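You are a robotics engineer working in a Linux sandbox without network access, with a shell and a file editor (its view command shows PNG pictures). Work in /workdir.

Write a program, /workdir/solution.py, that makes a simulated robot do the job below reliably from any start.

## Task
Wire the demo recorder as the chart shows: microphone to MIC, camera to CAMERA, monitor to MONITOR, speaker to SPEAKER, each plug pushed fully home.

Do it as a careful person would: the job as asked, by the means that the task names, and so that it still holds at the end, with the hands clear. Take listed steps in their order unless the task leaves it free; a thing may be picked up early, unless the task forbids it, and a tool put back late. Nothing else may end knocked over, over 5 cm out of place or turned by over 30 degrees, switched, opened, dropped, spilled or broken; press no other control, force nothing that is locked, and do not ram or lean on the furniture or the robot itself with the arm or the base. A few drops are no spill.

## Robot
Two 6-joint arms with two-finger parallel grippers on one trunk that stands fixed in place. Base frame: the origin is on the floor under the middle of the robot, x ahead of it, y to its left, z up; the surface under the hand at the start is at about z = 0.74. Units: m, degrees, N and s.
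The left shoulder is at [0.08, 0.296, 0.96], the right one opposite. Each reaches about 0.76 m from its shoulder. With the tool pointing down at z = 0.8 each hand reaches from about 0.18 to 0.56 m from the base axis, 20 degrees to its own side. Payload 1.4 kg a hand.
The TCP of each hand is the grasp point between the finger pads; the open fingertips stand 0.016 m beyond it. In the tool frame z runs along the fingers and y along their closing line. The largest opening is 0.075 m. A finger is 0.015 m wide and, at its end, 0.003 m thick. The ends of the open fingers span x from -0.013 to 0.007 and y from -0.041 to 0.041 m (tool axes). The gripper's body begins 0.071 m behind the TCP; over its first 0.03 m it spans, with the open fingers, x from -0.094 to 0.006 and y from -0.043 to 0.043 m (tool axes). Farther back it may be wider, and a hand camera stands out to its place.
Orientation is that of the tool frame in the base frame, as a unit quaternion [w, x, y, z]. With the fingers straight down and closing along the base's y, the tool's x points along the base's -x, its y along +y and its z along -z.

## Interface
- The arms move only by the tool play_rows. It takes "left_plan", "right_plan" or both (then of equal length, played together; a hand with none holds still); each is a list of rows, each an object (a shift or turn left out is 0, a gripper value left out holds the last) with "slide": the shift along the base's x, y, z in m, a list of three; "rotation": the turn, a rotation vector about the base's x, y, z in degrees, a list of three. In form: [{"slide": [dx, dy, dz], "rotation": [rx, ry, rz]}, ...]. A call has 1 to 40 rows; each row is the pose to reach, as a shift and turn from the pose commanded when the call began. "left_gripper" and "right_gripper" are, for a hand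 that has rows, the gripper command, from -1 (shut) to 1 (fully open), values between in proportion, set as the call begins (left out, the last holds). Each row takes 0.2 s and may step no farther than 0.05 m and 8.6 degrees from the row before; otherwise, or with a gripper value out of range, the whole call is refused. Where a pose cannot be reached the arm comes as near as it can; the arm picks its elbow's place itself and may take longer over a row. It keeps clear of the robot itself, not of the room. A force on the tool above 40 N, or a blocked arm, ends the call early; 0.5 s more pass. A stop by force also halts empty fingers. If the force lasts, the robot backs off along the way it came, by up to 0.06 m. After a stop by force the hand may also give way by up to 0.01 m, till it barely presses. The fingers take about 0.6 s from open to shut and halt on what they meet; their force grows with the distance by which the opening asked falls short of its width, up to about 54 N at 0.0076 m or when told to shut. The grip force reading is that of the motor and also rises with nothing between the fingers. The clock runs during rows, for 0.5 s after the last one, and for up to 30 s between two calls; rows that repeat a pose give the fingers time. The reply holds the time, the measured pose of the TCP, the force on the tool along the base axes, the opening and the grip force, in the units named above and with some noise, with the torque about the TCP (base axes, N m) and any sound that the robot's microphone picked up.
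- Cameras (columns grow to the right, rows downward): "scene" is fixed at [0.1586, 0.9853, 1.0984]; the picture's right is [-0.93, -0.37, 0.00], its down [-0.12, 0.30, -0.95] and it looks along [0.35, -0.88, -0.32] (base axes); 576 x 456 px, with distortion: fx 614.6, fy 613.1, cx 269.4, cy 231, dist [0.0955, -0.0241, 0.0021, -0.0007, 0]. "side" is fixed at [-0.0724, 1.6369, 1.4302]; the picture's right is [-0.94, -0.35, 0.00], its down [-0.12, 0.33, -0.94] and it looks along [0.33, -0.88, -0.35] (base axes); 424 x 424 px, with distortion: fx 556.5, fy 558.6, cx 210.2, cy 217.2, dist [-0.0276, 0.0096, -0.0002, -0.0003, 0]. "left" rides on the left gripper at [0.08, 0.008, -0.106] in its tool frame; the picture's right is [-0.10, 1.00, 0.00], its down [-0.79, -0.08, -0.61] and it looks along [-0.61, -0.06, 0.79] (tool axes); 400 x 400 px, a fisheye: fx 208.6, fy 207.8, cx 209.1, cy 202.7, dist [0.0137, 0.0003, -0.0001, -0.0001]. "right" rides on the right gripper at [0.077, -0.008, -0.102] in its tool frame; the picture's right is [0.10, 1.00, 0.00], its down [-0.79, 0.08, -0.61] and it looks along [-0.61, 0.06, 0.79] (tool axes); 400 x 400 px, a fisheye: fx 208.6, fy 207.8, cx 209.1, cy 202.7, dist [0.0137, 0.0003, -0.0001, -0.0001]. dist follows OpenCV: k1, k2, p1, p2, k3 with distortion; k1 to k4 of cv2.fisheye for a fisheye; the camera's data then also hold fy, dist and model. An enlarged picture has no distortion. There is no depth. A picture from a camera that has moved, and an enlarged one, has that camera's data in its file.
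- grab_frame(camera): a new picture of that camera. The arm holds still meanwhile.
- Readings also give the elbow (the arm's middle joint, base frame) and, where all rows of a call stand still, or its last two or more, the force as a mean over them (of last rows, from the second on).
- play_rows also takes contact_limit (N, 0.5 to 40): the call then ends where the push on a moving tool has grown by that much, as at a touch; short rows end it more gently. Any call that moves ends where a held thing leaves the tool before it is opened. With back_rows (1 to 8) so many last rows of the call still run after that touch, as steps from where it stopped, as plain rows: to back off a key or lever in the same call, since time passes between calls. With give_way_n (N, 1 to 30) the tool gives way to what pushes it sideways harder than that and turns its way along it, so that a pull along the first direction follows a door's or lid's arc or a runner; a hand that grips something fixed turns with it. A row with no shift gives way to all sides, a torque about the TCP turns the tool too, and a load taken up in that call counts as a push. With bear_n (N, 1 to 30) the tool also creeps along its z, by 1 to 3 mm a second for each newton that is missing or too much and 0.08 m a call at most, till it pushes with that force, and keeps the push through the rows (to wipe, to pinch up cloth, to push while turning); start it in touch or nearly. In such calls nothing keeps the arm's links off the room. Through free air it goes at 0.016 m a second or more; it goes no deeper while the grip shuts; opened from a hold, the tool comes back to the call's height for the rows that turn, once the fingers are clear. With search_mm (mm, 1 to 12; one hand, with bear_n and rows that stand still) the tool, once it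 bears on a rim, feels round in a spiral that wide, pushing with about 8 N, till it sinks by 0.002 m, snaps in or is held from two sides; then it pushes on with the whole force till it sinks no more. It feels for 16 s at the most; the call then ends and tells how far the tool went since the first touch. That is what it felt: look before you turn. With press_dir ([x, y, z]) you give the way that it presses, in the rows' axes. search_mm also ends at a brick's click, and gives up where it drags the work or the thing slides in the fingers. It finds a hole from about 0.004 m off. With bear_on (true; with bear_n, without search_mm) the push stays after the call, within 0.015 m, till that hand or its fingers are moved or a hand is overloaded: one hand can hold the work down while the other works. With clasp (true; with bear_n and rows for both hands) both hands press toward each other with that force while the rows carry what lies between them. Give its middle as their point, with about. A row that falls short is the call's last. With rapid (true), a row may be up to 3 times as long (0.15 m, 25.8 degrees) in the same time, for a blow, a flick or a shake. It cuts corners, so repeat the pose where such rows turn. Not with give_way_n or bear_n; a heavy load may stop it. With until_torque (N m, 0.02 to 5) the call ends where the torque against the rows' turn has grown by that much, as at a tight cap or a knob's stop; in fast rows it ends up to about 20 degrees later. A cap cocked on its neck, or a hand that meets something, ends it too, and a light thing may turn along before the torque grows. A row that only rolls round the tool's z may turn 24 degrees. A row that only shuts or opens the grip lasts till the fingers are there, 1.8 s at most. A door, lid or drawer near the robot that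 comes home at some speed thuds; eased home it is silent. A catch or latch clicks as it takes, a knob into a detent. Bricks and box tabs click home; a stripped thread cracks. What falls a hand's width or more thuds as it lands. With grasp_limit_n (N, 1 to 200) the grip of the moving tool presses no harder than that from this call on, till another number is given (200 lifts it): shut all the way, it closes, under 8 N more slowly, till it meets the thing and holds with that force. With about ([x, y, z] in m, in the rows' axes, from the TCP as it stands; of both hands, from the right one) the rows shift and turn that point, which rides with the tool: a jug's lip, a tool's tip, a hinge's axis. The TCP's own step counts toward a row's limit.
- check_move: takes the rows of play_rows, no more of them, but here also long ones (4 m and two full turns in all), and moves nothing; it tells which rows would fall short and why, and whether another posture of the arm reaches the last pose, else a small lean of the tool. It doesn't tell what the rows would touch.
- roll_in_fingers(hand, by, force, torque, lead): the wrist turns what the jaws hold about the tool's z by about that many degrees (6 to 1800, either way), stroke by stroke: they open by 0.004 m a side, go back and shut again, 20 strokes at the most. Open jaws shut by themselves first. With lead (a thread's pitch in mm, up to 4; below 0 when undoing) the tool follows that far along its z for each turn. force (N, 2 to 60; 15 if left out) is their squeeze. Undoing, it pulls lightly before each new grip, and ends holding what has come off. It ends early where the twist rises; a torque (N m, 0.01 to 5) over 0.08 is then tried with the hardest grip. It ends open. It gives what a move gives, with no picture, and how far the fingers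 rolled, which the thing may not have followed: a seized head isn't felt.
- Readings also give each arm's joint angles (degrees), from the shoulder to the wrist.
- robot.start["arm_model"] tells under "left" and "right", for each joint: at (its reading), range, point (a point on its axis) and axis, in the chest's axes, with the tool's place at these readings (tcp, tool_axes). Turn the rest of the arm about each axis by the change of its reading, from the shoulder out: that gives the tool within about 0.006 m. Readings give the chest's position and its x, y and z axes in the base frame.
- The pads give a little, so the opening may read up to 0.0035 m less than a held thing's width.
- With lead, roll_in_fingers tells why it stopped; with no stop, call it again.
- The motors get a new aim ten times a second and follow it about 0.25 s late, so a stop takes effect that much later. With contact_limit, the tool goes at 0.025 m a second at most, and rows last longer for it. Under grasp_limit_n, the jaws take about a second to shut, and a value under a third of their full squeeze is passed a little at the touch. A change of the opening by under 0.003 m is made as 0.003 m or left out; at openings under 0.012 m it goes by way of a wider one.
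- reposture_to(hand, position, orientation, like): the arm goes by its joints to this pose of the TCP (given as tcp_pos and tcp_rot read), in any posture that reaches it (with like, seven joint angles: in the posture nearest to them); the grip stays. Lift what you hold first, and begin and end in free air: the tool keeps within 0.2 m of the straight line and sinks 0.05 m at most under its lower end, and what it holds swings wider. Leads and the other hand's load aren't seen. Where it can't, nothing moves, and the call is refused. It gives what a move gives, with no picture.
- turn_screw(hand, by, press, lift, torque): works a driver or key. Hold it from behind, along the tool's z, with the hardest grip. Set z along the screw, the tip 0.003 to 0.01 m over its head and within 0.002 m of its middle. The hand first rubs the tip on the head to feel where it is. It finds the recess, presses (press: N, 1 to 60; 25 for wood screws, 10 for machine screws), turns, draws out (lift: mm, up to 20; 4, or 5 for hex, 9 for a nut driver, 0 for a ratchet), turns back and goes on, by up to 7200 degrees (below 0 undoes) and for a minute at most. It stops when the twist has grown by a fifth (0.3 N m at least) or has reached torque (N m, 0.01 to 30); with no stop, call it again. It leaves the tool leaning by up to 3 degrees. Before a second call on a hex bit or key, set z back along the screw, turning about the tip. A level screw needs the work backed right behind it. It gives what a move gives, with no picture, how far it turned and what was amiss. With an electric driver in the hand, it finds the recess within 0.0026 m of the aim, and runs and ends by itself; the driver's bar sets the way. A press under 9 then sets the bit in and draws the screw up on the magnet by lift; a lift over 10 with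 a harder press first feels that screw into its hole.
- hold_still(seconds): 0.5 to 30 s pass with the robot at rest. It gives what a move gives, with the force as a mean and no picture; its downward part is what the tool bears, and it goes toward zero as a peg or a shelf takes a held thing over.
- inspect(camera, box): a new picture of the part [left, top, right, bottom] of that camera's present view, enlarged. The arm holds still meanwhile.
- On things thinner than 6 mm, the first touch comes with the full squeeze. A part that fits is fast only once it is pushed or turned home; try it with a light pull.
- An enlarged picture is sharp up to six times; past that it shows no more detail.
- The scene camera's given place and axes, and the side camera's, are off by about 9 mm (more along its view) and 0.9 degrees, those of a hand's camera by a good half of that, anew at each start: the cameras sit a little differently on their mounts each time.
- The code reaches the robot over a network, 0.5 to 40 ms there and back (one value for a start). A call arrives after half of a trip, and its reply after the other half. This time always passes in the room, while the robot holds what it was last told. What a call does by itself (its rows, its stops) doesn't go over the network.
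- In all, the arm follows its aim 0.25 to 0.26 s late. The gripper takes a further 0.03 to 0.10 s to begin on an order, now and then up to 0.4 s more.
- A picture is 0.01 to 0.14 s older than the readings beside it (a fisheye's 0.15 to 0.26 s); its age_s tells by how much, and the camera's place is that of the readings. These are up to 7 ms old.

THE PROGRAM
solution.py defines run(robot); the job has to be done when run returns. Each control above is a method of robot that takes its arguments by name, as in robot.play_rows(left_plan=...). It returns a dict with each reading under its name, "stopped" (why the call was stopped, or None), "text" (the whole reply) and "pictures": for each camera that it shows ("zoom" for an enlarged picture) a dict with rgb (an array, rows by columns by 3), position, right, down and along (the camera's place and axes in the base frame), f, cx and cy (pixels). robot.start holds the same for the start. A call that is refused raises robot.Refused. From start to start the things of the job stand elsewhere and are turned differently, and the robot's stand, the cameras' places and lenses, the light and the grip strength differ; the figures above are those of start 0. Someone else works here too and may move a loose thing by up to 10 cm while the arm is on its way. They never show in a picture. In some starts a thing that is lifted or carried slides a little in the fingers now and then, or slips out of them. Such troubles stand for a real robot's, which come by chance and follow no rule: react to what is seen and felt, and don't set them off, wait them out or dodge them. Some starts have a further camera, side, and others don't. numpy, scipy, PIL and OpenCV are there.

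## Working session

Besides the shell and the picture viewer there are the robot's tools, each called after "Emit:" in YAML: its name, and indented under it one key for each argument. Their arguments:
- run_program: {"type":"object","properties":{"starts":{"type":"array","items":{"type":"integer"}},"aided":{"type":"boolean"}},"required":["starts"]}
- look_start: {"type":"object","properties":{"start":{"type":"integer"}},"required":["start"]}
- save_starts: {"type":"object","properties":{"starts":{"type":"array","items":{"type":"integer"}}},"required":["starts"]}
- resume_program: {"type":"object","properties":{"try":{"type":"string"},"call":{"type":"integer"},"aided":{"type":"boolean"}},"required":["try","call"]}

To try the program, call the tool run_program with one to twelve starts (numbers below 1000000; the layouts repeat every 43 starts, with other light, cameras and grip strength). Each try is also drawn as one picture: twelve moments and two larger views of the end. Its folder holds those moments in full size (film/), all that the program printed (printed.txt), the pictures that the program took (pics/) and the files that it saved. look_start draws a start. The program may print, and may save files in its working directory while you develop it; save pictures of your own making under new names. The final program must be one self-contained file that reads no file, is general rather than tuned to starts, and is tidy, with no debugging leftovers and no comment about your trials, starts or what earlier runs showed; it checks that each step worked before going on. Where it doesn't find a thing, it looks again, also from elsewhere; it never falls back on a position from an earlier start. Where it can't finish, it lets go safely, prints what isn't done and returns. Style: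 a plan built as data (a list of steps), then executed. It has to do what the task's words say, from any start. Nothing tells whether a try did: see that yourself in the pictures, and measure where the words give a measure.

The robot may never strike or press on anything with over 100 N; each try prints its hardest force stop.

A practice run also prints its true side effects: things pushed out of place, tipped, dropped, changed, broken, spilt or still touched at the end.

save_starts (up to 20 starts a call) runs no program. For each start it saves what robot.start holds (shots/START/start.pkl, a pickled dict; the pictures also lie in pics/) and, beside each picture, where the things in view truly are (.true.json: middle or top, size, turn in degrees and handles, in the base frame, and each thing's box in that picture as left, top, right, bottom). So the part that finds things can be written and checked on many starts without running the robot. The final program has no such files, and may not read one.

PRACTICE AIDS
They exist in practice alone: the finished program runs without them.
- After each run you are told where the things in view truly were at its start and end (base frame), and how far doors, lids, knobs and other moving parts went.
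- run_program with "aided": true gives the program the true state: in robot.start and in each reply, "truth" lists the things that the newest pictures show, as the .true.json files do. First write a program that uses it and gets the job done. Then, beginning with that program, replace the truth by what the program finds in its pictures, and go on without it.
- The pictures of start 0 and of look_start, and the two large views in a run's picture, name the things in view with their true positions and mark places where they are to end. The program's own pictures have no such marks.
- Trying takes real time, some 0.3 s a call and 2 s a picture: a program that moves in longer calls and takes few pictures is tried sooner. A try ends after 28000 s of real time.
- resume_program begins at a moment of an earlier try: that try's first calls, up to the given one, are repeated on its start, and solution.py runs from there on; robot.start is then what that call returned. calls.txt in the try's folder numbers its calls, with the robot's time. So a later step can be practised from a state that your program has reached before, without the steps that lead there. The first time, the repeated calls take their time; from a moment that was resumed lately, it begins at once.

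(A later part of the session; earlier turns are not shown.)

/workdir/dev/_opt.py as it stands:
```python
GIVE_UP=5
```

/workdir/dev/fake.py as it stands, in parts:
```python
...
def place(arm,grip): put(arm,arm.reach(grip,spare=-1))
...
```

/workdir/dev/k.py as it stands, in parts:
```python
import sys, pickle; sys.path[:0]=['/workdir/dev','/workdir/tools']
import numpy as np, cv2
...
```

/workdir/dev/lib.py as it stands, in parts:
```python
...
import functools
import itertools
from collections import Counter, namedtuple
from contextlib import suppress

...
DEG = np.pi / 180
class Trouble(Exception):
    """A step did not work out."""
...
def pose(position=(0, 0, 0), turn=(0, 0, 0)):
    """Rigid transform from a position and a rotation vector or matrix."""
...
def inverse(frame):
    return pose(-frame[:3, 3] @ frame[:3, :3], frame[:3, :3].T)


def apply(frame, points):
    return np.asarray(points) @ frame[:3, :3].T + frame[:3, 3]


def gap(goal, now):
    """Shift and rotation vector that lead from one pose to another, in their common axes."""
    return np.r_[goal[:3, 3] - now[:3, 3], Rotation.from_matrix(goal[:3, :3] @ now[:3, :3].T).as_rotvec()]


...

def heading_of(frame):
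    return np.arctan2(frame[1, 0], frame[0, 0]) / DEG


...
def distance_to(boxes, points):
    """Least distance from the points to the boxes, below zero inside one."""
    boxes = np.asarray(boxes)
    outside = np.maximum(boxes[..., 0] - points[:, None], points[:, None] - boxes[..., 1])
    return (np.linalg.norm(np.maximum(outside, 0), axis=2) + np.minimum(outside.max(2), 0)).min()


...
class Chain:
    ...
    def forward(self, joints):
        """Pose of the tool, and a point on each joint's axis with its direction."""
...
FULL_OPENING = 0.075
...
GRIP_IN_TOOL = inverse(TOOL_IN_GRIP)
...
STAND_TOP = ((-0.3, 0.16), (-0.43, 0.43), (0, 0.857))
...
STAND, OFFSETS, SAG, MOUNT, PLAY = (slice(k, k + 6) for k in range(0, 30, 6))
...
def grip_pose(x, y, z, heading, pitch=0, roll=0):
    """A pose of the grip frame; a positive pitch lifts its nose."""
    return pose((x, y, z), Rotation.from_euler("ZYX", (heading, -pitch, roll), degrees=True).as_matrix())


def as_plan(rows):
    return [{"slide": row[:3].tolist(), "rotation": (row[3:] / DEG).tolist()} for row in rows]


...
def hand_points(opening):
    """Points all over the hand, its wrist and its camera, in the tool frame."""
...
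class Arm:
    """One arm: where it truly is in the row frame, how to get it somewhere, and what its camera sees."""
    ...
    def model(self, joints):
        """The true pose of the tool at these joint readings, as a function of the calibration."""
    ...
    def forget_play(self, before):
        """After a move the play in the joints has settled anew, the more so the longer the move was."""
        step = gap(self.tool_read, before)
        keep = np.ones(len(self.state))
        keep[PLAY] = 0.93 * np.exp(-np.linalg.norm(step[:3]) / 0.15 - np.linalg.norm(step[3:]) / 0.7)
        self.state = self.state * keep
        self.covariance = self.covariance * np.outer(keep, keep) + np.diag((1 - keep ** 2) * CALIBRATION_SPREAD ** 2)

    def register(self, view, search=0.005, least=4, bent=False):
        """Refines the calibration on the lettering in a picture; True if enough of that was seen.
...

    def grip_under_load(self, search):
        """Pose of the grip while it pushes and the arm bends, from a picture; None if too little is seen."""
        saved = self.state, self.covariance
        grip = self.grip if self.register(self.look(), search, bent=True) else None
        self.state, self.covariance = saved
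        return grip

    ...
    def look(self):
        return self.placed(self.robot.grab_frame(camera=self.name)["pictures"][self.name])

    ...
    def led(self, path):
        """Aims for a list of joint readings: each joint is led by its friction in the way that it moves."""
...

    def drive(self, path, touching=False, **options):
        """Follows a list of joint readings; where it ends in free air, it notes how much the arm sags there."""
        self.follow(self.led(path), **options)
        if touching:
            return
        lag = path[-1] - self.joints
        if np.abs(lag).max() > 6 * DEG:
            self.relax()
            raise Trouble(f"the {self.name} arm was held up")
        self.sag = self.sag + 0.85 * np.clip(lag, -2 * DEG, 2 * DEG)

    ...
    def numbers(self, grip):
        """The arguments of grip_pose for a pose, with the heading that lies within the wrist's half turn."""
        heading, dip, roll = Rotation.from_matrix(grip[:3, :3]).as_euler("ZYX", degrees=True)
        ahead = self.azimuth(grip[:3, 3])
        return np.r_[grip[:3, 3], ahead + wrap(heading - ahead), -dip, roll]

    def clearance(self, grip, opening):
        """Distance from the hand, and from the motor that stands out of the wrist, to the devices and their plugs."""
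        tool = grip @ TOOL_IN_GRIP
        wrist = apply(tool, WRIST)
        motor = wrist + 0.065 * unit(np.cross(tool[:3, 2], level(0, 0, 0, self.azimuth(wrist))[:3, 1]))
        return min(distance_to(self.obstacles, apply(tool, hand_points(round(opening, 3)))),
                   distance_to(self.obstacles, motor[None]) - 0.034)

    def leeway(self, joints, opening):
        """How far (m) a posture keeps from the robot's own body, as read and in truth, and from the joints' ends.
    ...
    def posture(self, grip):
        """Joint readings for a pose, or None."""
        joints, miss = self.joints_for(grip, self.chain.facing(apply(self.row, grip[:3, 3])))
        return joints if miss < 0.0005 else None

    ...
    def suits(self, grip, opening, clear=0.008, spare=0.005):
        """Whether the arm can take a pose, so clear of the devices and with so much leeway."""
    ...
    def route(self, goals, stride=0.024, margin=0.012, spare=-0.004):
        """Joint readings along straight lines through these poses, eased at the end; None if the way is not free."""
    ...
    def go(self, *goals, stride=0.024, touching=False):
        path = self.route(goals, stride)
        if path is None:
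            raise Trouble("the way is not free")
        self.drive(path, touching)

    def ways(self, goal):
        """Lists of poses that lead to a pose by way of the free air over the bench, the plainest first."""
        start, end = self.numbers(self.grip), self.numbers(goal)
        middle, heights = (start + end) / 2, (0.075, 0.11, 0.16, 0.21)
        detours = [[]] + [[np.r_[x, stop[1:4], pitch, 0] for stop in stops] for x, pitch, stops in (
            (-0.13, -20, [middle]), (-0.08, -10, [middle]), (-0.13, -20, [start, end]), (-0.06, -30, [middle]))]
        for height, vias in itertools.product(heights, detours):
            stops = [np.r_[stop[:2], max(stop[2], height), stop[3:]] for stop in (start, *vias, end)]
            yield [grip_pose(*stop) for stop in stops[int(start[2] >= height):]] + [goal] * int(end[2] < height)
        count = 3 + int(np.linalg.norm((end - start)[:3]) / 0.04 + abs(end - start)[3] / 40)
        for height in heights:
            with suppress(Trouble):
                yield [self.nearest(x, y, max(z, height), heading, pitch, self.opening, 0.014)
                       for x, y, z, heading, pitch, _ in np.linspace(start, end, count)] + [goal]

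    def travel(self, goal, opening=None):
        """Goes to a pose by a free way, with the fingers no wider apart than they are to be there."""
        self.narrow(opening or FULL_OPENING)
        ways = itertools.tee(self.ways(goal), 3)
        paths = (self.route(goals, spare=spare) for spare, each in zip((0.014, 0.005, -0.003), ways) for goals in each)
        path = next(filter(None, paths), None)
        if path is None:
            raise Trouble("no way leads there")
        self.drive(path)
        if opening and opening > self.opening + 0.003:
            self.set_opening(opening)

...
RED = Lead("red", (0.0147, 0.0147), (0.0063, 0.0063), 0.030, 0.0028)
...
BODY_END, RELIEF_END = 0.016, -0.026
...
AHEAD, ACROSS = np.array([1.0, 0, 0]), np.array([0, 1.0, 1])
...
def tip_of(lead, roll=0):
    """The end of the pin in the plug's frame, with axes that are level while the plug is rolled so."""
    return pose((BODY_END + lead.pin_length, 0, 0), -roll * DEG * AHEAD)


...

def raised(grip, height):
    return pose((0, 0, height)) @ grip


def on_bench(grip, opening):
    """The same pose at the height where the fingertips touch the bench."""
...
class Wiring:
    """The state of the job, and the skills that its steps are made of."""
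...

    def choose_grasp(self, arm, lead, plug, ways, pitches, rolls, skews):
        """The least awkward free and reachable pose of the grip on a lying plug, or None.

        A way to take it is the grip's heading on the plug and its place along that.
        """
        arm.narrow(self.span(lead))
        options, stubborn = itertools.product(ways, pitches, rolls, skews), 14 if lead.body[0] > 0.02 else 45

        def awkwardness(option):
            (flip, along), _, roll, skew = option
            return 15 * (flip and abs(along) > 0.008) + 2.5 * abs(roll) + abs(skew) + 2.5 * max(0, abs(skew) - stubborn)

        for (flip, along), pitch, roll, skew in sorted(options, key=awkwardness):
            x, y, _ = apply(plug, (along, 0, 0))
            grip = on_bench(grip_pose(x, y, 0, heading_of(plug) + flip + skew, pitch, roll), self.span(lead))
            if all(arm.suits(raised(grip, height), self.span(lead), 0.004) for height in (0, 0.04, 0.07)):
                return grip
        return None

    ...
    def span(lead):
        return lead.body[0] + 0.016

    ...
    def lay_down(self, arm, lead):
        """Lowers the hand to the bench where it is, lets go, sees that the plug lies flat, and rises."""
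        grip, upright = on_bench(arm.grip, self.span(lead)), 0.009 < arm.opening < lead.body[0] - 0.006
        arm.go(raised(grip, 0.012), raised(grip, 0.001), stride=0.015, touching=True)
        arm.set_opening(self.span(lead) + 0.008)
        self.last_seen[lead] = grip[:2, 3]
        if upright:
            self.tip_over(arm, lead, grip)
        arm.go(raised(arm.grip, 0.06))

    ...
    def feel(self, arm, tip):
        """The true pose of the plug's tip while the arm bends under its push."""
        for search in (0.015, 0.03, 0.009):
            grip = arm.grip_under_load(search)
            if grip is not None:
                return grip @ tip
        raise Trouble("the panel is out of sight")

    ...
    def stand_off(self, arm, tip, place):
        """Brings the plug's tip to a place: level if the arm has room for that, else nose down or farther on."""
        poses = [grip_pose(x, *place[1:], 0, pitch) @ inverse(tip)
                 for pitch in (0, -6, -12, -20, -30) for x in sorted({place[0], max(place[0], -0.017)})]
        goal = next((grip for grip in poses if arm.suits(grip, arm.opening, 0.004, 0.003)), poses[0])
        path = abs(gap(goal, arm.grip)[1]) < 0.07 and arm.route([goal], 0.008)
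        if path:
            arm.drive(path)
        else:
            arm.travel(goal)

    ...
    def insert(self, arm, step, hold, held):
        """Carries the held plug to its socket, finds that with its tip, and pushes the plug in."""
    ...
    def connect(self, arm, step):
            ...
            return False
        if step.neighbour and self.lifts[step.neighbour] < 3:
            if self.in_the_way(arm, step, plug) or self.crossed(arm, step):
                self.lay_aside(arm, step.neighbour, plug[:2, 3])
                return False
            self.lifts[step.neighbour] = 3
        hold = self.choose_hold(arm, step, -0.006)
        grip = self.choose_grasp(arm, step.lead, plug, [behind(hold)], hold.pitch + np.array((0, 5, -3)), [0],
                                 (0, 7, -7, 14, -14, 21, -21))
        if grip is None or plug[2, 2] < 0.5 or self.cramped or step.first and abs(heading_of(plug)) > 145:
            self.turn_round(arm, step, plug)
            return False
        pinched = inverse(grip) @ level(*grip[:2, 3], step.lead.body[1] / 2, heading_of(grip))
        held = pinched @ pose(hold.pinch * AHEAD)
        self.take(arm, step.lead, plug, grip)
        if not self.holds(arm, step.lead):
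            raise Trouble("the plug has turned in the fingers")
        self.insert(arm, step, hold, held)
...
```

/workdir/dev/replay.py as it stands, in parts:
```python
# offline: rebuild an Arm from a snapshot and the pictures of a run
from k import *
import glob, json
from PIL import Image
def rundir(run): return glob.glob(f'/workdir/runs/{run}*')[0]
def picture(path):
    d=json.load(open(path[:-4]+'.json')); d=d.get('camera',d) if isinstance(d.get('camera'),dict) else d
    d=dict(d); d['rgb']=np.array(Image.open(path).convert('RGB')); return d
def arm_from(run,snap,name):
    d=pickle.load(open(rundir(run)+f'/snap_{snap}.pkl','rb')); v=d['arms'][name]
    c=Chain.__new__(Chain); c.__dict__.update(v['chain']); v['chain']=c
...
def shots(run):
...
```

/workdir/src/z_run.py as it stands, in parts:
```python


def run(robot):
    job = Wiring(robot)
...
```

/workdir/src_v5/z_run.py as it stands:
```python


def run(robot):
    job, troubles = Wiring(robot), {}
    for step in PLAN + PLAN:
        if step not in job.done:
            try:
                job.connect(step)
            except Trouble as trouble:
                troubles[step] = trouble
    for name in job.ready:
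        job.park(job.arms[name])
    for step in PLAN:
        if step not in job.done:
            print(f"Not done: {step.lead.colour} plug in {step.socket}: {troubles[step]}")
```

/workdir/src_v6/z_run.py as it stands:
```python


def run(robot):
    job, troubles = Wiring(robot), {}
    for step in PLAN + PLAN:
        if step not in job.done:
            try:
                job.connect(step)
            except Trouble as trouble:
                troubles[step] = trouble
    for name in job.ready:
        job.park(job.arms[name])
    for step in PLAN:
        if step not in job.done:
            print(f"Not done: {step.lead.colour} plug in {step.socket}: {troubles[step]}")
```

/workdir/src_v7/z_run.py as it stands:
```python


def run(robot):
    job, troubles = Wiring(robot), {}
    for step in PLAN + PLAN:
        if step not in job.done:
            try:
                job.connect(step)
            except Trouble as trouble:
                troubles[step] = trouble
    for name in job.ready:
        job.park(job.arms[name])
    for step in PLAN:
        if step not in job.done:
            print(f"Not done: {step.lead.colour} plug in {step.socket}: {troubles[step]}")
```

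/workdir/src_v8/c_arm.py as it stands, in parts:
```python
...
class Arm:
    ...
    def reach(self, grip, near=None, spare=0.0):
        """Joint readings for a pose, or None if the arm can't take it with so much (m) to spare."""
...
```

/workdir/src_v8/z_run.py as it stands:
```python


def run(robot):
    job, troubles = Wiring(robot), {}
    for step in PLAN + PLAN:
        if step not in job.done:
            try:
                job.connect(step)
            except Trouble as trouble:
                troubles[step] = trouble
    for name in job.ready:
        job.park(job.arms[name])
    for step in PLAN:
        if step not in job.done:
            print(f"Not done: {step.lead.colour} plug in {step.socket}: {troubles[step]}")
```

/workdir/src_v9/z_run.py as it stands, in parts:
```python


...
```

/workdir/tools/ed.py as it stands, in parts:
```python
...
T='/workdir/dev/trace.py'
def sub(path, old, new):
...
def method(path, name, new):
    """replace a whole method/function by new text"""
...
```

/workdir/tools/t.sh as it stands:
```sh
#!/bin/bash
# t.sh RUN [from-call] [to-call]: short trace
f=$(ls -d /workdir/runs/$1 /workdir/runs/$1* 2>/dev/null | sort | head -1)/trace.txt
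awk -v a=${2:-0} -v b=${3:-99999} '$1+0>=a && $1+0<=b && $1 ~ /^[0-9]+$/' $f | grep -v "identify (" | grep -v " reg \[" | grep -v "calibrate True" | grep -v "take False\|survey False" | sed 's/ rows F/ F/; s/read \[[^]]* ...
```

```bash
cd /workdir; cat > /tmp/e.py <<'EOF'
import sys; sys.path.insert(0,'/workdir/tools')
from ed import *
sub(A,'import itertools\n','import itertools\nimport re\n')
method(C,'command','')
method(C,'play','''
    def play(self, rows, **options):
        """Plays rows from the present aim; after a stop that aim is where the arm stands."""
        before = self.tool_read
        reply = self.robot.play_rows(**{f"{self.name}_plan": as_plan(rows)}, **options)
        self.readings.update({key: value for key, value in reply.items() if key != "pictures"})
        self.forget_play(before)
        self.heard_snap |= "snap" in reply["text"]
        if reply["stopped"]:
            self.aim, self.lead, self.sag = self.joints, np.zeros(6), np.zeros(6)
        return reply
''')
method(C,'follow','''
    def follow(self, targets):
        """Sends the motors through these aims (joint angles), with what the arm sags added."""
        def shift(aim, before):
            return gap(self.chain.forward(aim)[0], self.chain.forward(before)[0])

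        aims = [self.aim]
        for target in map(self.sagged, targets):
            parts = np.linalg.norm(shift(target, aims[-1]).reshape(2, 3), axis=1) / (0.042, 7.8 * DEG)
            aims += list(np.linspace(aims[-1], target, int(parts.max()) + 2)[1:])
        aims += aims[-1:] * 2
        while len(aims) > 1:
            rows = (shift(aim, aims[0]) for aim in aims[1:41])
            rows = list(itertools.takewhile(lambda row: np.linalg.norm(row[3:]) < 150 * DEG, rows))
            self.aim = aims[len(rows)]
            reply = self.play(rows)
            if reply["stopped"]:
                raise Trouble(f"the {self.name} arm was stopped: {reply['stopped']}")
            short = re.search(r"out of reach.*?row (\\d+).*?short by ([\\d.]+) m", reply["text"])
            if short:
                before, aim = aims[int(short[1]) - 1:][:2]
                self.aim = aim + (before - aim) * min(1, float(short[2]) / np.hypot.reduce([*shift(aim, before)[:3], 1e-3]))
                raise Trouble(f"the {self.name} arm fell short")
            aims = aims[len(rows):]
''')
sub(C,'''                self.aim = aim + (before - aim) * min(1, float(short[2]) / np.hypot.reduce([*shift(aim, before)[:3], 1e-3]))
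''','''                length = np.linalg.norm(shift(aim, before)[:3]) + 0.0005
                self.aim = aim + (before - aim) * min(1, float(short[2]) / length)
''')
sub(C,'''    def drive(self, path, touching=False, **options):''','''    def drive(self, path, touching=False):''')
sub(C,'''        self.follow(self.led(path), **options)''','''        self.follow(self.led(path))''')
method(C,'set_opening','''
    def set_opening(self, opening):
        self.carried, order = None, {f"{self.name}_gripper": float(np.clip(2 * opening / FULL_OPENING - 1, -1, 1))}
        for _ in range(2):
            if not self.play([np.zeros(6)] * 4, **order)["stopped"]:
                break
''')
sub(C,'''    def ways(self, goal):''','''    def rise(self, height):
        """Lifts the hand straight up by so much, or as far as it can."""
        path = next(filter(None, (self.route([raised(self.grip, share * height)]) for share in (1, 0.6, 0.35))), None)
        if path:
            self.drive(path)

    def ways(self, goal):''')
sub(J,'''def raised(grip, height):
    return pose((0, 0, height)) @ grip


''','')
sub(A,'''def heading_of(frame):''','''def raised(frame, height):
    return pose((0, 0, height)) @ frame


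def heading_of(frame):''')
sub(J,'''        arm.go(raised(arm.grip, 0.06))''','''        arm.rise(0.06)''')
sub(J,'''        with suppress(Trouble):
            arm.go(raised(arm.grip, max(0.005, 0.07 - arm.grip[2, 3])))''','''        arm.rise(max(0.005, 0.07 - arm.grip[2, 3]))''')
sub(C,'''        """Lists of poses that lead to a pose by way of the free air over the bench, the plainest first."""
        start, end = self.numbers(self.grip), self.numbers(goal)
        middle, heights = (start + end) / 2, (0.075, 0.11, 0.16, 0.21)
        detours = [[]] + [[np.r_[x, stop[1:4], pitch, 0] for stop in stops] for x, pitch, stops in (
            (-0.13, -20, [middle]), (-0.08, -10, [middle]), (-0.13, -20, [start, end]), (-0.06, -30, [middle]))]
''','''        """Lists of poses that lead to a pose by way of the free air over the bench, the plainest first.

        A plug is carried low, lest its cable hang over the robot's stand, and goes nose first through a narrow place.
        """
        start, end = self.numbers(self.grip), self.numbers(goal)
        middle, side = (start + end) / 2, np.sign(end[1] - start[1])
        heights = (0.075, 0.11, 0.16, 0.21) if self.carried is None else (0.075,)
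        detours = [[]] + [[np.r_[x, stop[1:4], pitch, 0] for stop in stops] for x, pitch, stops in (
            (-0.13, -20, [middle]), (-0.08, -10, [middle]), (-0.13, -20, [start, end]), (-0.06, -30, [middle]))]
        detours += [[np.r_[x, y, 0, turn * side, end[4], 0] for y in (start[1] + 0.04 * side, end[1] + 0.01 * side)]
                    for turn in (75, 60, -65) for x in (-0.04, -0.048, -0.033)]
''')
# fallback on fewer landmarks
sub(C,'''    def grip_under_load(self, search):''','''    def grip_under_load(self, least, search):''')
sub(C,'''self.register(self.look(), search, bent=True)''','''self.register(self.look(), search, least, bent=True)''')
sub(J,'''        for search in (0.015, 0.03, 0.009):
            grip = arm.grip_under_load(search)''','''        for least, search in itertools.product((4, 3), (0.015, 0.03, 0.009)):
            grip = arm.grip_under_load(least, search)''')
# more room from the robot's stand for a direct grasp
sub(J,'''    def choose_grasp(self, arm, lead, plug, ways, pitches, rolls, skews):''','''    def choose_grasp(self, arm, lead, plug, ways, pitches, rolls, skews, spare=0.005):''')
sub(J,'''self.span(lead), 0.004) for height in (0, 0.04, 0.07)):''','''self.span(lead), 0.004, spare) for height in (0, 0.04, 0.07)):''')
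sub(J,'''                                 (0, 7, -7, 14, -14, 21, -21))
        if grip is None or plug''','''                                 (0, 7, -7, 14, -14, 21, -21), 0.014)
        if grip is None or plug''')
EOF
python3 /tmp/e.py; grep -n "set_opening(\|\.play(\|follow(\|\.drive(" src/*.py | grep -v "def " | cut -c1-140; tools/build.sh src/z_run.py
cd dev; sed -i '/^print(.best over x/,$d' t_so.py; cat >> t_so.py <<'EOF'
EOF
cat > t_so2.py <<'EOF'
from replay import *
import lib
def S(T): 
    h,d,r=Rotation.from_matrix(T[:3,:3]).as_euler('ZYX',degrees=True); return '(%d %d %d|%d %d %d)'%(*np.round(T[:3,3]*1000),round(h),round(-d),round(r))
Arm.confirms=lambda a,p:True
for run,call in (('044_start10',135),('044_start39',191),('044_start15',112)):
  for hx,hz,hp in ((0,3.7,-23),(0,3.7,-17),(11,6.8,-20),(11,6.8,-13)):
    arm=arm_from(run,'microphone','left'); log,pics=shots(run)
    for i in range(call):
        if log[i] and log[i][0]=='play_rows': arm.readings.update(log[i][2])
    held=grip_pose(hx/1e3,0,hz/1e3,0,-hp); tip=held@tip_of(RED,-18)
    arm.carried=apply(GRIP_IN_TOOL@held,np.outer((RELIEF_END-0.008,0,BODY_END+RED.pin_length),AHEAD))
    def drive(arm,path,**k):
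        G=[arm.model(q)(arm.state)@GRIP_IN_TOOL for q in path]
        print(run,hx,hp,*[S(g) for g in G[::max(1,len(path)//5)]],S(G[-1]),'lee %.0f clear %.0f'%(1e3*min(arm.leeway(q,arm.opening) for q in path),1e3*min(arm.clearance(g,arm.opening) for g in G)))
    Arm.drive=drive
    try: Wiring.stand_off(None,arm,tip,np.array([-0.026,0.255,0.05]))
    except Trouble as t: print(run,hx,hp,t)
EOF
OMP_NUM_THREADS=1 python3 t_so2.py
```

```text
src/c_arm.py:276:            reply = self.play(rows)
src/c_arm.py:300:        self.follow(self.led(path))
src/c_arm.py:328:        self.follow([self.joints])
src/c_arm.py:418:        self.drive(path, touching)
src/c_arm.py:424:            self.drive(path)
src/c_arm.py:455:        self.drive(path)
src/c_arm.py:457:            self.set_opening(opening)
src/c_arm.py:461:            self.set_opening(opening)
src/c_arm.py:466:            if not self.play([np.zeros(6)] * 4, **order)["stopped"]:
src/e_job.py:317:        arm.set_opening(0)
src/e_job.py:334:                return arm.drive(path)
src/e_job.py:340:        arm.set_opening(self.span(lead) + 0.008)
src/e_job.py:353:                    arm.drive(path)
src/e_job.py:475:        arm.follow(np.add(arm.led(path[1:]), strains))
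src/e_job.py:484:            arm.drive(path)
src/e_job.py:587:        arm.set_opening(self.span(step.lead))
src/e_job.py:619:        arm.set_opening(0)
src/e_job.py:649:        arm.set_opening(max(arm.opening, self.span(step.lead)))
044_start10 0 -23 (-99 56 75|0 -43 0) (-74 76 75|-32 -33 0) (-48 96 75|-65 -22 0) (-48 243 75|-65 -22 0) (-61 259 75|-36 -22 -10) (-73 254 61|-7 -22 -19) (-73 254 47|-7 -22 -19) lee 6 clear 12
044_start10 0 -17 (-99 56 75|0 -43 0) (-65 79 75|-37 -28 0) (-40 138 75|-65 -16 0) (-45 262 75|-56 -16 -3) (-65 256 75|-19 -16 -14) (-73 254 47|-5 -16 -19) lee 8 clear 14
044_start10 11 -20 (-99 56 75|0 -43 0) (-70 79 75|-37 -29 0) (-48 138 75|-65 -19 0) (-54 263 75|-56 -19 -3) (-76 256 75|-20 -19 -15) (-85 254 47|-6 -19 -19) lee 7 clear 18
044_start10 11 -13 (-99 56 75|0 -43 0) (-74 76 75|-32 -31 0) (-48 96 75|-65 -18 0) (-48 264 75|-65 -18 0) (-68 258 75|-32 -18 -10) (-84 254 61|-4 -18 -19) (-84 254 52|-4 -18 -19) lee 6 clear 20
044_start39 0 -23 (-99 54 75|0 -44 0) (-70 77 75|42 -31 0) (-48 137 75|75 -22 0) (-52 262 75|60 -22 -3) (-66 257 75|17 -22 -14) (-73 254 47|-7 -22 -19) (-73 254 47|-7 -22 -19) lee 5 clear 15
044_start39 0 -17 (-99 54 75|0 -44 0) (-65 77 75|-37 -28 0) (-40 137 75|-65 -16 0) (-45 262 75|-56 -16 -3) (-65 256 75|-19 -16 -14) (-73 254 47|-5 -16 -19) lee 8 clear 14
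044_start39 11 -20 (-99 54 75|0 -44 0) (-70 77 75|-37 -30 0) (-48 137 75|-65 -19 0) (-54 263 75|-56 -19 -3) (-76 256 75|-20 -19 -15) (-85 254 47|-6 -19 -19) lee 8 clear 16
044_start39 11 -13 (-99 54 75|0 -44 0) (-68 76 75|-35 -27 0) (-40 115 75|-65 -12 0) (-43 263 75|-60 -12 -1) (-71 257 75|-23 -12 -13) (-84 254 46|-4 -12 -18) (-84 254 46|-4 -12 -18) lee 7 clear 19
044_start15 0 -23 (-98 54 75|0 -43 0) (-70 77 75|42 -31 0) (-48 137 75|75 -22 0) (-52 262 75|60 -22 -3) (-66 257 75|17 -22 -14) (-73 254 47|-7 -22 -19) (-73 254 47|-7 -22 -19) lee 2 clear 15
044_start15 0 -17 (-98 54 75|0 -43 0) (-65 77 75|-37 -28 0) (-40 137 75|-65 -16 0) (-45 262 75|-56 -16 -3) (-65 256 75|-19 -16 -14) (-73 254 47|-5 -16 -19) lee 8 clear 13
044_start15 11 -20 (-98 54 75|0 -43 0) (-69 77 75|-37 -29 0) (-48 137 75|-65 -19 0) (-52 263 75|-56 -19 -3) (-69 256 75|-20 -19 -15) (-76 254 47|-6 -19 -19) lee 7 clear 14
044_start15 11 -13 (-98 54 75|0 -43 0) (-73 74 75|-32 -31 0) (-48 94 75|-65 -18 0) (-48 243 75|-65 -18 0) (-61 259 75|-37 -18 -9) (-75 254 75|-4 -18 -19) (-75 254 52|-4 -18 -19) lee 6 clear 16
```

```bash
cd /workdir/dev; cat > t_so3.py <<'EOF'
from replay import *
run,call='044_start15',112
arm=arm_from(run,'microphone','left'); log,pics=shots(run)
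for i in range(call):
    if log[i] and log[i][0]=='play_rows': arm.readings.update(log[i][2])
held=grip_pose(0,0,0.0037,0,20)
arm.carried=apply(GRIP_IN_TOOL@held,np.outer((RELIEF_END-0.008,0,BODY_END+RED.pin_length),AHEAD))
def parts(joints):
    tool,true=(arm.chain.forward(joints+o)[0] for o in (0,arm.state[OFFSETS]))
    hand,camera=hand_points(0.014),apply(arm.camera,[(0,0,-0.02)])
    o=[min(distance_to([STAND_TOP],apply(f,p))-r+s for f,s in ((tool,0),(true,0.005))) for p,r in ((hand[hand[:,0]<0.05],0),(camera,0.016))]
    o.append(distance_to([STAND_TOP],apply(true,arm.carried)*(1,1,0))-0.01)
    o.append(distance_to([STAND_TOP],apply(true,hand)))
    return np.array(o)*1e3
for h in (90,75,60,-65,-80):
  for pitch,roll in ((-20,0),(-30,0),(-20,12),(-20,-12),(-30,12),(-30,-12)):
    o=[]
    for x in (-0.033,-0.04,-0.048):
        R=[]
        for y in np.arange(0.1,0.281,0.015):
            g=grip_pose(x,y,0.075,h,pitch,roll); q=arm.posture(g)
            R.append([1e3*arm.clearance(g,0.014),*parts(q),1e3*arm.leeway(q,0.014)] if q is not None else [-99]*6)
        o.append('%3d |%3d %3d %3d %3d |%3d'%tuple(np.min(R,0)))
    print('%4d %4d %4d'%(h,pitch,roll),'     '.join(o))
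EOF
OMP_NUM_THREADS=1 python3 t_so3.py
```

```text
  90  -20    0   2 | 19  76  44  27 | 19       9 | 13  72  37  20 | 13      17 |  7  69  29  12 |  7
  90  -30    0   2 | 19  83  44  27 | 19       9 | 13  80  37  20 | 13      17 |  7  78  29  13 |  7
  90  -20   12 -33 | 29  83  43  36 | 29     -26 | 22  79  36  29 | 22     -18 | 15  76  28  22 | 15
  90  -20  -12 -99 |-99 -99 -99 -99 |-99     -99 |-99 -99 -99 -99 |-99     -99 |-99 -99 -99 -99 |-99
  90  -30   12 -33 | 29  90  43  36 | 29     -26 | 22  87  36  29 | 22     -18 | 14  84  28  22 | 14
  90  -30  -12  24 |  5  76  41  10 |  5      30 |  1  74  34   5 |  1      37 | -2  72  26   1 | -2
  75  -20    0   1 | 15  62  37  23 | 15       8 |  9  59  30  16 |  9      16 |  5  57  22   9 |  5
  75  -30    0  -7 | 19  75  37  26 | 19       0 | 13  74  30  20 | 13       7 |  8  73  22  13 |  8
  75  -20   12 -34 | 26  69  35  32 | 26     -27 | 19  66  28  26 | 19     -19 | 11  63  20  18 | 11
  75  -20  -12  24 |  7  54  38  12 |  7      31 |  1  52  31   8 |  1      38 | -2  51  23   1 | -2
  75  -30   12 -42 | 29  80  35  35 | 29     -35 | 22  78  28  29 | 22     -27 | 14  76  20  22 | 14
  75  -30  -12  23 | 10  69  39  16 | 10      29 |  4  68  32  11 |  4      36 |  0  68  24   4 |  0
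  60  -20    0   0 | 16  53  29  23 | 16       7 | 10  53  22  16 | 10      15 |  6  53  14  10 |  6
  60  -30    0 -16 | 19  72  29  26 | 19      -9 | 13  72  22  19 | 13      -1 |  8  72  14  12 |  8
  60  -20   12 -31 | 25  57  27  31 | 25     -24 | 19  56  20  24 | 19     -16 | 12  55  12  17 | 12
  60  -20  -12  24 |  8  49  31  12 |  8      29 |  3  49  24   9 |  3      36 | -1  49  16   4 | -1
  60  -30   12 -46 | 29  74  27  36 | 27     -40 | 22  73  20  29 | 20     -32 | 14  73  12  22 | 12
  60  -30  -12  17 | 10  68  31  16 | 10      24 |  3  68  24  10 |  3      32 |  0  68  16   2 |  0
 -65  -20    0   0 | 15  55  32  23 | 15       7 |  9  55  25  16 |  9      15 |  4  54  17   9 |  4
 -65  -30    0 -13 | 20  76  32  26 | 20      -6 | 14  74  25  19 | 14       1 | 10  74  17  12 | 10
 -65  -20   12  24 |  7  54  33  13 |  7      29 |  2  54  26   9 |  2      36 | -1  54  19   3 | -1
 -65  -20  -12 -32 | 25  55  30  31 | 25     -25 | 19  54  23  25 | 19     -17 | 11  52  15  18 | 11
 -65  -30   12  22 | 11  73  34  16 | 11      27 |  6  73  27  11 |  6      35 |  1  73  19   3 |  1
 -65  -30  -12 -45 | 30  76  30  36 | 30     -38 | 23  74  23  29 | 23     -30 | 15  73  15  22 | 15
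 -80  -20    0   1 | 17  64  39  24 | 17       8 | 11  61  32  17 | 11      16 |  7  58  24  10 |  7
 -80  -30    0  -4 | 20  83  40  26 | 20       2 | 14  80  33  20 | 14      10 |  8  77  25  13 |  8
 -80  -20   12  25 | 10  58  41  14 | 10      31 |  5  56  34  10 |  5      38 |  0  54  26   4 |  0
 -80  -20  -12 -34 | 27  69  37  33 | 27     -27 | 21  65  30  27 | 21     -19 | 13  61  23  20 | 13
 -80  -30   12  24 | 10  78  42  16 | 10      30 |  3  76  35  11 |  3      37 |  1  74  27   3 |  1
 -80  -30  -12 -39 | 29  87  38  36 | 29     -32 | 22  84  31  29 | 22     -24 | 14  80  23  22 | 14
```

```bash
cd /workdir; cat > /tmp/e.py <<'EOF'
import sys; sys.path.insert(0,'/workdir/tools')
from ed import *
sub(C,'''        detours += [[np.r_[x, y, 0, turn * side, end[4], 0] for y in (start[1] + 0.04 * side, end[1] + 0.01 * side)]
                    for turn in (75, 60, -65) for x in (-0.04, -0.048, -0.033)]
''','''        detours += [[np.r_[x, y + side * beyond, 0, side * turn, -24, -side * roll]
                     for y, beyond in ((start[1], 0.05), (end[1], 0.02))]
                    for x, turn, roll in ((-0.035, 82, 7), (-0.04, 82, 4), (-0.047, 82, 0), (-0.04, -75, -4))]
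''')
EOF
python3 /tmp/e.py; tools/build.sh src/z_run.py; cd dev; OMP_NUM_THREADS=1 python3 t_so2.py
```

```text
044_start10 0 -23 (-99 56 75|0 -43 0) (-65 82 75|44 -33 -4) (-35 127 75|82 -24 -7) (-39 272 75|72 -24 -8) (-58 262 75|27 -23 -15) (-73 254 52|-7 -22 -19) (-73 254 47|-7 -22 -19) lee 8 clear 24
044_start10 0 -17 (-99 56 75|0 -43 0) (-65 82 75|44 -33 -4) (-35 127 75|82 -24 -7) (-39 272 75|72 -23 -8) (-58 262 75|29 -19 -14) (-73 254 52|-5 -16 -19) (-73 254 47|-5 -16 -19) lee 8 clear 24
044_start10 11 -20 (-99 56 75|0 -43 0) (-70 81 75|-37 -34 2) (-40 106 75|-75 -24 4) (-40 274 75|-75 -24 4) (-64 264 75|-38 -21 -8) (-85 254 61|-6 -19 -19) (-85 254 47|-6 -19 -19) lee 8 clear 15
044_start10 11 -13 (-99 56 75|0 -43 0) (-70 81 75|-37 -34 2) (-40 106 75|-75 -24 4) (-43 272 75|-70 -24 2) (-67 262 75|-33 -21 -10) (-84 254 54|-4 -18 -19) (-84 254 52|-4 -18 -19) lee 8 clear 15
044_start39 0 -23 (-99 54 75|0 -44 0) (-65 81 75|44 -33 -4) (-35 125 75|82 -24 -7) (-39 272 75|72 -24 -8) (-58 262 75|27 -23 -15) (-73 254 52|-7 -22 -19) (-73 254 47|-7 -22 -19) lee 8 clear 24
044_start39 0 -17 (-99 54 75|0 -44 0) (-65 81 75|44 -33 -4) (-35 125 75|82 -24 -7) (-39 272 75|72 -23 -8) (-58 262 75|29 -19 -14) (-73 254 52|-5 -16 -19) (-73 254 47|-5 -16 -19) lee 8 clear 24
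044_start39 11 -20 (-99 54 75|0 -44 0) (-65 81 75|44 -33 -4) (-35 125 75|82 -24 -7) (-41 272 75|72 -23 -8) (-65 262 75|28 -21 -14) (-85 254 53|-6 -19 -19) (-85 254 47|-6 -19 -19) lee 4 clear 24
044_start39 11 -13 (-99 54 75|0 -44 0) (-69 79 75|-37 -34 2) (-40 104 75|-75 -24 4) (-40 274 75|-75 -24 4) (-64 263 75|-37 -18 -8) (-84 254 60|-4 -12 -18) (-84 254 46|-4 -12 -18) lee 7 clear 13
044_start15 0 -23 (-98 54 75|0 -43 0) (-65 81 75|44 -33 -3) (-35 126 75|82 -24 -7) (-39 272 75|72 -24 -8) (-58 262 75|27 -23 -15) (-73 254 52|-7 -22 -19) (-73 254 47|-7 -22 -19) lee 8 clear 24
044_start15 0 -17 (-98 54 75|0 -43 0) (-65 81 75|44 -33 -3) (-35 126 75|82 -24 -7) (-39 272 75|72 -23 -8) (-58 262 75|29 -19 -14) (-73 254 52|-5 -16 -19) (-73 254 47|-5 -16 -19) lee 3 clear 24
044_start15 11 -20 (-98 54 75|0 -43 0) (-65 81 75|44 -33 -3) (-35 126 75|82 -24 -7) (-40 272 75|72 -23 -8) (-60 262 75|28 -21 -14) (-76 254 53|-6 -19 -19) (-76 254 47|-6 -19 -19) lee 4 clear 24
044_start15 11 -13 (-98 54 75|0 -43 0) (-65 81 75|44 -33 -3) (-35 125 75|82 -24 -7) (-39 271 75|72 -23 -8) (-60 261 75|29 -21 -14) (-75 254 54|-4 -18 -19) (-75 254 52|-4 -18 -19) lee 3 clear 24
```

```bash
cd /workdir; cat > /tmp/e.py <<'EOF'
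import sys; sys.path.insert(0,'/workdir/tools')
from ed import *
sub(J,'''        poses = [grip_pose(x, *place[1:], 0, pitch) @ inverse(tip)
                 for pitch in (0, -6, -12, -20, -30) for x in sorted({place[0], max(place[0], -0.017)})]
        goal = next((grip for grip in poses if arm.suits(grip, arm.opening, 0.004, 0.003)), poses[0])
''','''        options = [(grip_pose(x, *place[1:], 0, pitch) @ inverse(tip), spare) for pitch in (0, -6, -12, -20, -30)
                   for x, spare in ((place[0], 0.014), (max(place[0], -0.017), 0.003))]
        goal = next((grip for grip, spare in options if arm.suits(grip, arm.opening, 0.004, spare)), options[0][0])
''')
EOF
python3 /tmp/e.py; tools/build.sh src/z_run.py; cd dev; OMP_NUM_THREADS=1 python3 t_so2.py | sed 's/.*) (/(/'; OMP_NUM_THREADS=1 python3 t_seq.py 0,3 | cut -c1-600
```

```text
(-64 254 47|-7 -22 -19) lee 11 clear 24
(-64 254 47|-5 -16 -19) lee 11 clear 24
(-76 254 47|-6 -19 -19) lee 9 clear 24
(-75 254 52|-4 -18 -19) lee 14 clear 12
(-64 254 47|-7 -22 -19) lee 13 clear 24
(-64 254 47|-5 -16 -19) lee 12 clear 24
(-76 254 47|-6 -19 -19) lee 9 clear 24
(-75 254 46|-4 -12 -18) lee 4 clear 24
(-64 254 47|-7 -22 -19) lee 13 clear 24
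(-64 254 47|-5 -16 -19) lee 8 clear 24
(-76 254 47|-6 -19 -19) lee 4 clear 24
(-75 254 52|-4 -18 -19) lee 3 clear 24
10/0 microphone:-23; camera:-20
15/0 microphone:-23; camera:-20
39/0 microphone:-23; camera:-20
10/1 microphone:-23; camera:-20
15/1 microphone:-23; camera:-20
39/1 microphone:-23; camera:-20
10/2 microphone:-23; camera:-20
15/2 microphone:-23; camera:-20
39/2 microphone:-23; camera:-20
```

```bash
cd /workdir; tools/build.sh src/z_run.py dev/_opt.py dev/trace.py
```

```text
(no output)
```

Emit:
run_program:
  starts: [10,15,39]

```text
start 10: the program ran to its end; ended at 288 s after 384 calls; force stops 0; side effects: none; picture: runs/045_start10/film.png
truly, at the start (base frame, m): red microphone lead middle [0.179, 0.596, 0.744]; red microphone plug middle [0.102, 0.471, 0.747], turned 138.0 degrees; red microphone plug middle [0.294, 0.686, 0.747], turned -42.0 degrees; grey video lead middle [0.153, 0.69, 0.743]; grey video plug middle [0.115, 0.559, 0.746], turned 153.0 degrees; grey video plug middle [0.236, 0.797, 0.746], turned -27.0 degrees; black video lead middle [0.734, 0.09, 0.743]; black video plug middle [0.628, 0.004, 0.746], turned 140.0 degrees; black video plug middle [0.8, 0.208, 0.746], turned -40.0 degrees; green speaker lead middle [0.703, 0.133, 0.743]; green speaker plug middle [0.603, 0.037, 0.746], turned 145.0 degrees; green speaker plug middle [0.76, 0.259, 0.746], turned -35.0 degrees
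truly, at the end (base frame, m): red microphone lead middle [0.207, 0.404, 0.778]; red microphone plug middle [0.17, 0.51, 0.779], turned -48.0 degrees; red microphone plug middle [0.315, 0.309, 0.748], turned -114.0 degrees; grey video lead middle [0.15, 0.691, 0.743]; grey video plug middle [0.107, 0.562, 0.746], turned 152.0 degrees; grey video plug middle [0.236, 0.797, 0.746], turned -27.0 degrees; black video lead middle [0.734, 0.09, 0.743]; black video plug middle [0.628, 0.004, 0.746], turned 140.0 degrees; black video plug middle [0.8, 0.208, 0.746], turned -40.0 degrees; green speaker lead middle [0.703, 0.133, 0.743]; green speaker plug middle [0.603, 0.037, 0.746], turned 145.0 degrees; green speaker plug middle [0.76, 0.259, 0.746], turned -35.0 degrees; wiring chart middle [0.545, 0.56, 0.873], turned -42.0 degrees

start 15: the program ran to its end; ended at 776 s after 606 calls; force stops 3, the hardest at 40 N; side effects: dr grey lead b on the floor; picture: runs/045_start15/film.png
truly, at the start (base frame, m): red microphone lead middle [0.147, 0.609, 0.744]; red microphone plug middle [0.068, 0.486, 0.747], turned 137.0 degrees; red microphone plug middle [0.263, 0.698, 0.747], turned -43.0 degrees; grey video lead middle [0.064, 0.653, 0.743]; grey video plug middle [0.001, 0.533, 0.746], turned 142.0 degrees; grey video plug middle [0.167, 0.742, 0.746], turned -38.0 degrees; black video lead middle [0.69, 0.042, 0.744]; black video plug middle [0.593, -0.054, 0.746], turned 145.0 degrees; black video plug middle [0.745, 0.166, 0.746], turned -34.0 degrees; green speaker lead middle [0.739, 0.164, 0.743]; green speaker plug middle [0.661, 0.05, 0.746], turned 156.0 degrees; green speaker plug middle [0.771, 0.299, 0.746], turned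 -24.0 degrees
truly, at the end (base frame, m): red microphone lead middle [0.2, 0.427, 0.798]; red microphone plug middle [0.179, 0.519, 0.78], turned -46.0 degrees; red microphone plug middle [0.3, 0.398, 0.78], turned -45.0 degrees; grey video lead middle [0.195, 0.064, 0.053]; grey video plug middle [0.101, 0.124, 0.052], turned -134.0 degrees; grey video plug middle [0.283, 0.122, 0.009], turned 131.0 degrees; black video lead middle [0.247, 0.231, 0.743]; black video plug middle [0.244, 0.329, 0.746], turned -4.0 degrees; black video plug middle [0.321, 0.276, 0.746], turned -44.0 degrees; green speaker lead middle [0.667, 0.135, 0.743]; green speaker plug middle [0.549, 0.063, 0.746], turned 129.0 degrees; green speaker plug middle [0.747, 0.247, 0.746], turned -46.0 degrees; wiring chart middle [0.604, 0.567, 0.873], turned -33.0 degrees

start 39: the program ran to its end; ended at 1469 s after 1031 calls; force stops 2, the hardest at 41 N; side effects: none; picture: runs/045_start39/film.png
truly, at the start (base frame, m): red microphone lead middle [0.244, 0.53, 0.767]; red microphone plug middle [0.125, 0.451, 0.747], turned 127.0 degrees; red microphone plug middle [0.355, 0.625, 0.747], turned -53.0 degrees; grey video lead middle [0.04, 0.695, 0.743]; grey video plug middle [-0.007, 0.568, 0.746], turned 149.0 degrees; grey video plug middle [0.131, 0.796, 0.746], turned -31.0 degrees; black video lead middle [0.681, 0.03, 0.743]; black video plug middle [0.577, -0.058, 0.746], turned 141.0 degrees; black video plug middle [0.745, 0.15, 0.746], turned -39.0 degrees; green speaker lead middle [0.651, 0.115, 0.743]; green speaker plug middle [0.523, 0.061, 0.746], turned 124.0 degrees; green speaker plug middle [0.75, 0.211, 0.746], turned -56.0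 degrees; wiring chart middle [0.631, 0.502, 0.873], turned -47.0 degrees
truly, at the end (base frame, m): red microphone lead middle [0.187, 0.409, 0.763]; red microphone plug middle [0.18, 0.519, 0.78], turned 137.0 degrees; red microphone plug middle [0.3, 0.398, 0.78], turned 135.0 degrees; grey video lead middle [0.232, 0.35, 0.762]; grey video plug middle [0.235, 0.449, 0.78], turned -46.0 degrees; grey video plug middle [0.333, 0.351, 0.78], turned -45.0 degrees; black video lead middle [0.376, 0.108, 0.743]; black video plug middle [0.337, 0.23, 0.746], turned 18.0 degrees; black video plug middle [0.483, 0.035, 0.746], turned -131.0 degrees; green speaker lead middle [0.428, 0.167, 0.765]; green speaker plug middle [0.414, 0.273, 0.78], turned -44.0 degrees; green speaker plug middle [0.538, 0.149, 0.78], turned -46.0 degrees
Not done: black plug in MONITOR: it did not get there
Not done: black plug in monitor: the lead's other plug is not in
```

```bash
cd /workdir; tools/sum.sh 045; W=170 tools/t.sh 045_start10 100 | grep -v "fit#\|spot#" | awk '!/press_home \(|enter \(/ || ++n%2==0' | head -60
```

```text
== 10 (L10) 0/8  384 real 352 s cpu 28 s 
TRACEBACK
TRACEBACK
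microphone:feel:the panel is out of sight x5; 
== 15 (L15) 2/8  606 real 1232 s cpu 81  
TRACEBACK
TRACEBACK
microphone:push:the left arm was stopped: stoppe; MIC:push:the left arm was stopped: stoppe x4; camera:push:the left arm fell short; camera:THUD; camera:turn x2; camera:look_down:no view of that place x8; camera:find_plug:no loose grey plug was found x4; 
== 39 (L39) 6/8 1031 real 1599 s cpu 87  Not done: black plug in MONITOR: it did not get there;Not done: black plug in monitor: the lead's other plug is not in;
MIC:push:the left arm was stopped: stoppe x4; MONITOR:turn x19; MONITOR:carry_out:it did not get there x2; monitor:carry_out:the lead's other plug is not in x2; SPEAKER:turn; 
 117 laid out (-87.4 9.2 67.0 | -112.4 23.9 -0.6)
 122 plug (-97.3 8.9 7.3 | 49.3 1.7 -0.4)
 122 FETCHED fetch_red
 122 == step microphone
 125 plug (-97.4 8.9 7.2 | 49.2 1.8 -0.1)
 129 use Hold(pitch=-23, pinch=0.003, short=0.01, roll=-18) room 18.2
 135 took at (-98.7 7.3 4.5 | 49.2 23.0 -0.0) w 14.0
 137 hold (0.3 0.1 3.9 | -0.2 -23.0 0.0)
 156 touch (-0.6 253.3 48.8 | 0.3 0.9 -0.8) F 4 f [-7. -7. 1.] w 14.0 from [-4.7 0.8 0.1]
 157 hold (0.9 0.1 3.7 | -0.1 -23.2 0.0)
 170 touch (1.1 251.0 40.7 | 0.4 0.3 -0.6) F 4 f [-5. -5. 2.] w 13.7 from [-0.3 3. 0.6]
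 184 touch (1.1 256.0 42.3 | -0.2 0.2 -0.6) F 4 f [-4. -7. -1.] w 13.7 from [-2.6 0.5 -0.1]
 188 press_home (11.1 255.1 40.7 | -0.1 -0.3 -0.4) F 4 f [-3. -7. -1.] w 13.7
 192 press_home (12.2 255.0 40.5 | -0.1 0.2 -0.0) F 7 f [-6. -8. -2.] w 13.7
 205 in socket (-28.7 255.4 40.1 | -0.1 -1.3 0.1)
 210 in socket (-28.7 255.4 40.1 | -0.1 -1.3 0.1)
 220 use Hold(pitch=-20, pinch=0.013, short=0, roll=0) room 18.7
 226 reg#33 push_again False [0. 0. 0. 0. 0. 0.]
 226 reg#34 push_again False [0. 0. 0. 0. 0. 0.]
 230 reg#35 grip_under_load False [0. 0. 0. 0. 0. 0.]
 231 reg#36 grip_under_load False [0. 0. 0. 0. 0. 0.]
 232 reg#37 grip_under_load False [0. 0. 0. 0. 0. 0.]
 233 reg#38 grip_under_load False [0. 0. 0. 0. 0. 0.]
 234 reg#39 grip_under_load False [0. 0. 0. 0. 0. 0.]
 235 reg#40 grip_under_load False [0. 0. 0. 0. 0. 0.]
 235 !! carry_out/connect/push_again/feel the panel is out of sight
 235 recover w 13.7
 246 in socket (-28.0 256.0 39.7 | -1.2 -0.5 -0.2)
 256 use Hold(pitch=-20, pinch=0.013, short=0, roll=0) room 18.7
 266 reg#47 grip_under_load False [0. 0. 0. 0. 0. 0.]
 267 reg#48 grip_under_load False [0. 0. 0. 0. 0. 0.]
 268 reg#49 grip_under_load False [0. 0. 0. 0. 0. 0.]
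 269 reg#50 grip_under_load False [0. 0. 0. 0. 0. 0.]
 270 reg#51 grip_under_load False [0. 0. 0. 0. 0. 0.]
 271 reg#52 grip_under_load False [0. 0. 0. 0. 0. 0.]
 271 !! carry_out/connect/push_again/feel the panel is out of sight
 271 recover w 13.7
 282 in socket (-28.8 255.7 39.9 | -0.5 -1.4 0.1)
 292 use Hold(pitch=-20, pinch=0.013, short=0, roll=0) room 18.5
 302 reg#59 grip_under_load False [0. 0. 0. 0. 0. 0.]
 303 reg#60 grip_under_load False [0. 0. 0. 0. 0. 0.]
 304 reg#61 grip_under_load False [0. 0. 0. 0. 0. 0.]
 305 reg#62 grip_under_load False [0. 0. 0. 0. 0. 0.]
 306 reg#63 grip_under_load False [0. 0. 0. 0. 0. 0.]
 307 reg#64 grip_under_load False [0. 0. 0. 0. 0. 0.]
 307 !! carry_out/connect/push_again/feel the panel is out of sight
 307 recover w 13.7
 318 in socket (-29.0 255.8 39.9 | -1.1 -1.4 0.0)
 328 use Hold(pitch=-20, pinch=0.013, short=0, roll=0) room 18.9
 334 reg#71 push_again False [0. 0. 0. 0. 0. 0.]
 334 reg#72 push_again False [0. 0. 0. 0. 0. 0.]
 338 reg#73 grip_under_load False [0. 0. 0. 0. 0. 0.]
 339 reg#74 grip_under_load False [0. 0. 0. 0. 0. 0.]
 340 reg#75 grip_under_load False [0. 0. 0. 0. 0. 0.]
 341 reg#76 grip_under_load False [0. 0. 0. 0. 0. 0.]
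 342 reg#77 grip_under_load False [0. 0. 0. 0. 0. 0.]
 343 reg#78 grip_under_load False [0. 0. 0. 0. 0. 0.]
 343 !! carry_out/connect/push_again/feel the panel is out of sight
 343 recover w 13.7
 354 in socket (-29.1 255.9 39.9 | -1.0 -1.5 0.0)
```

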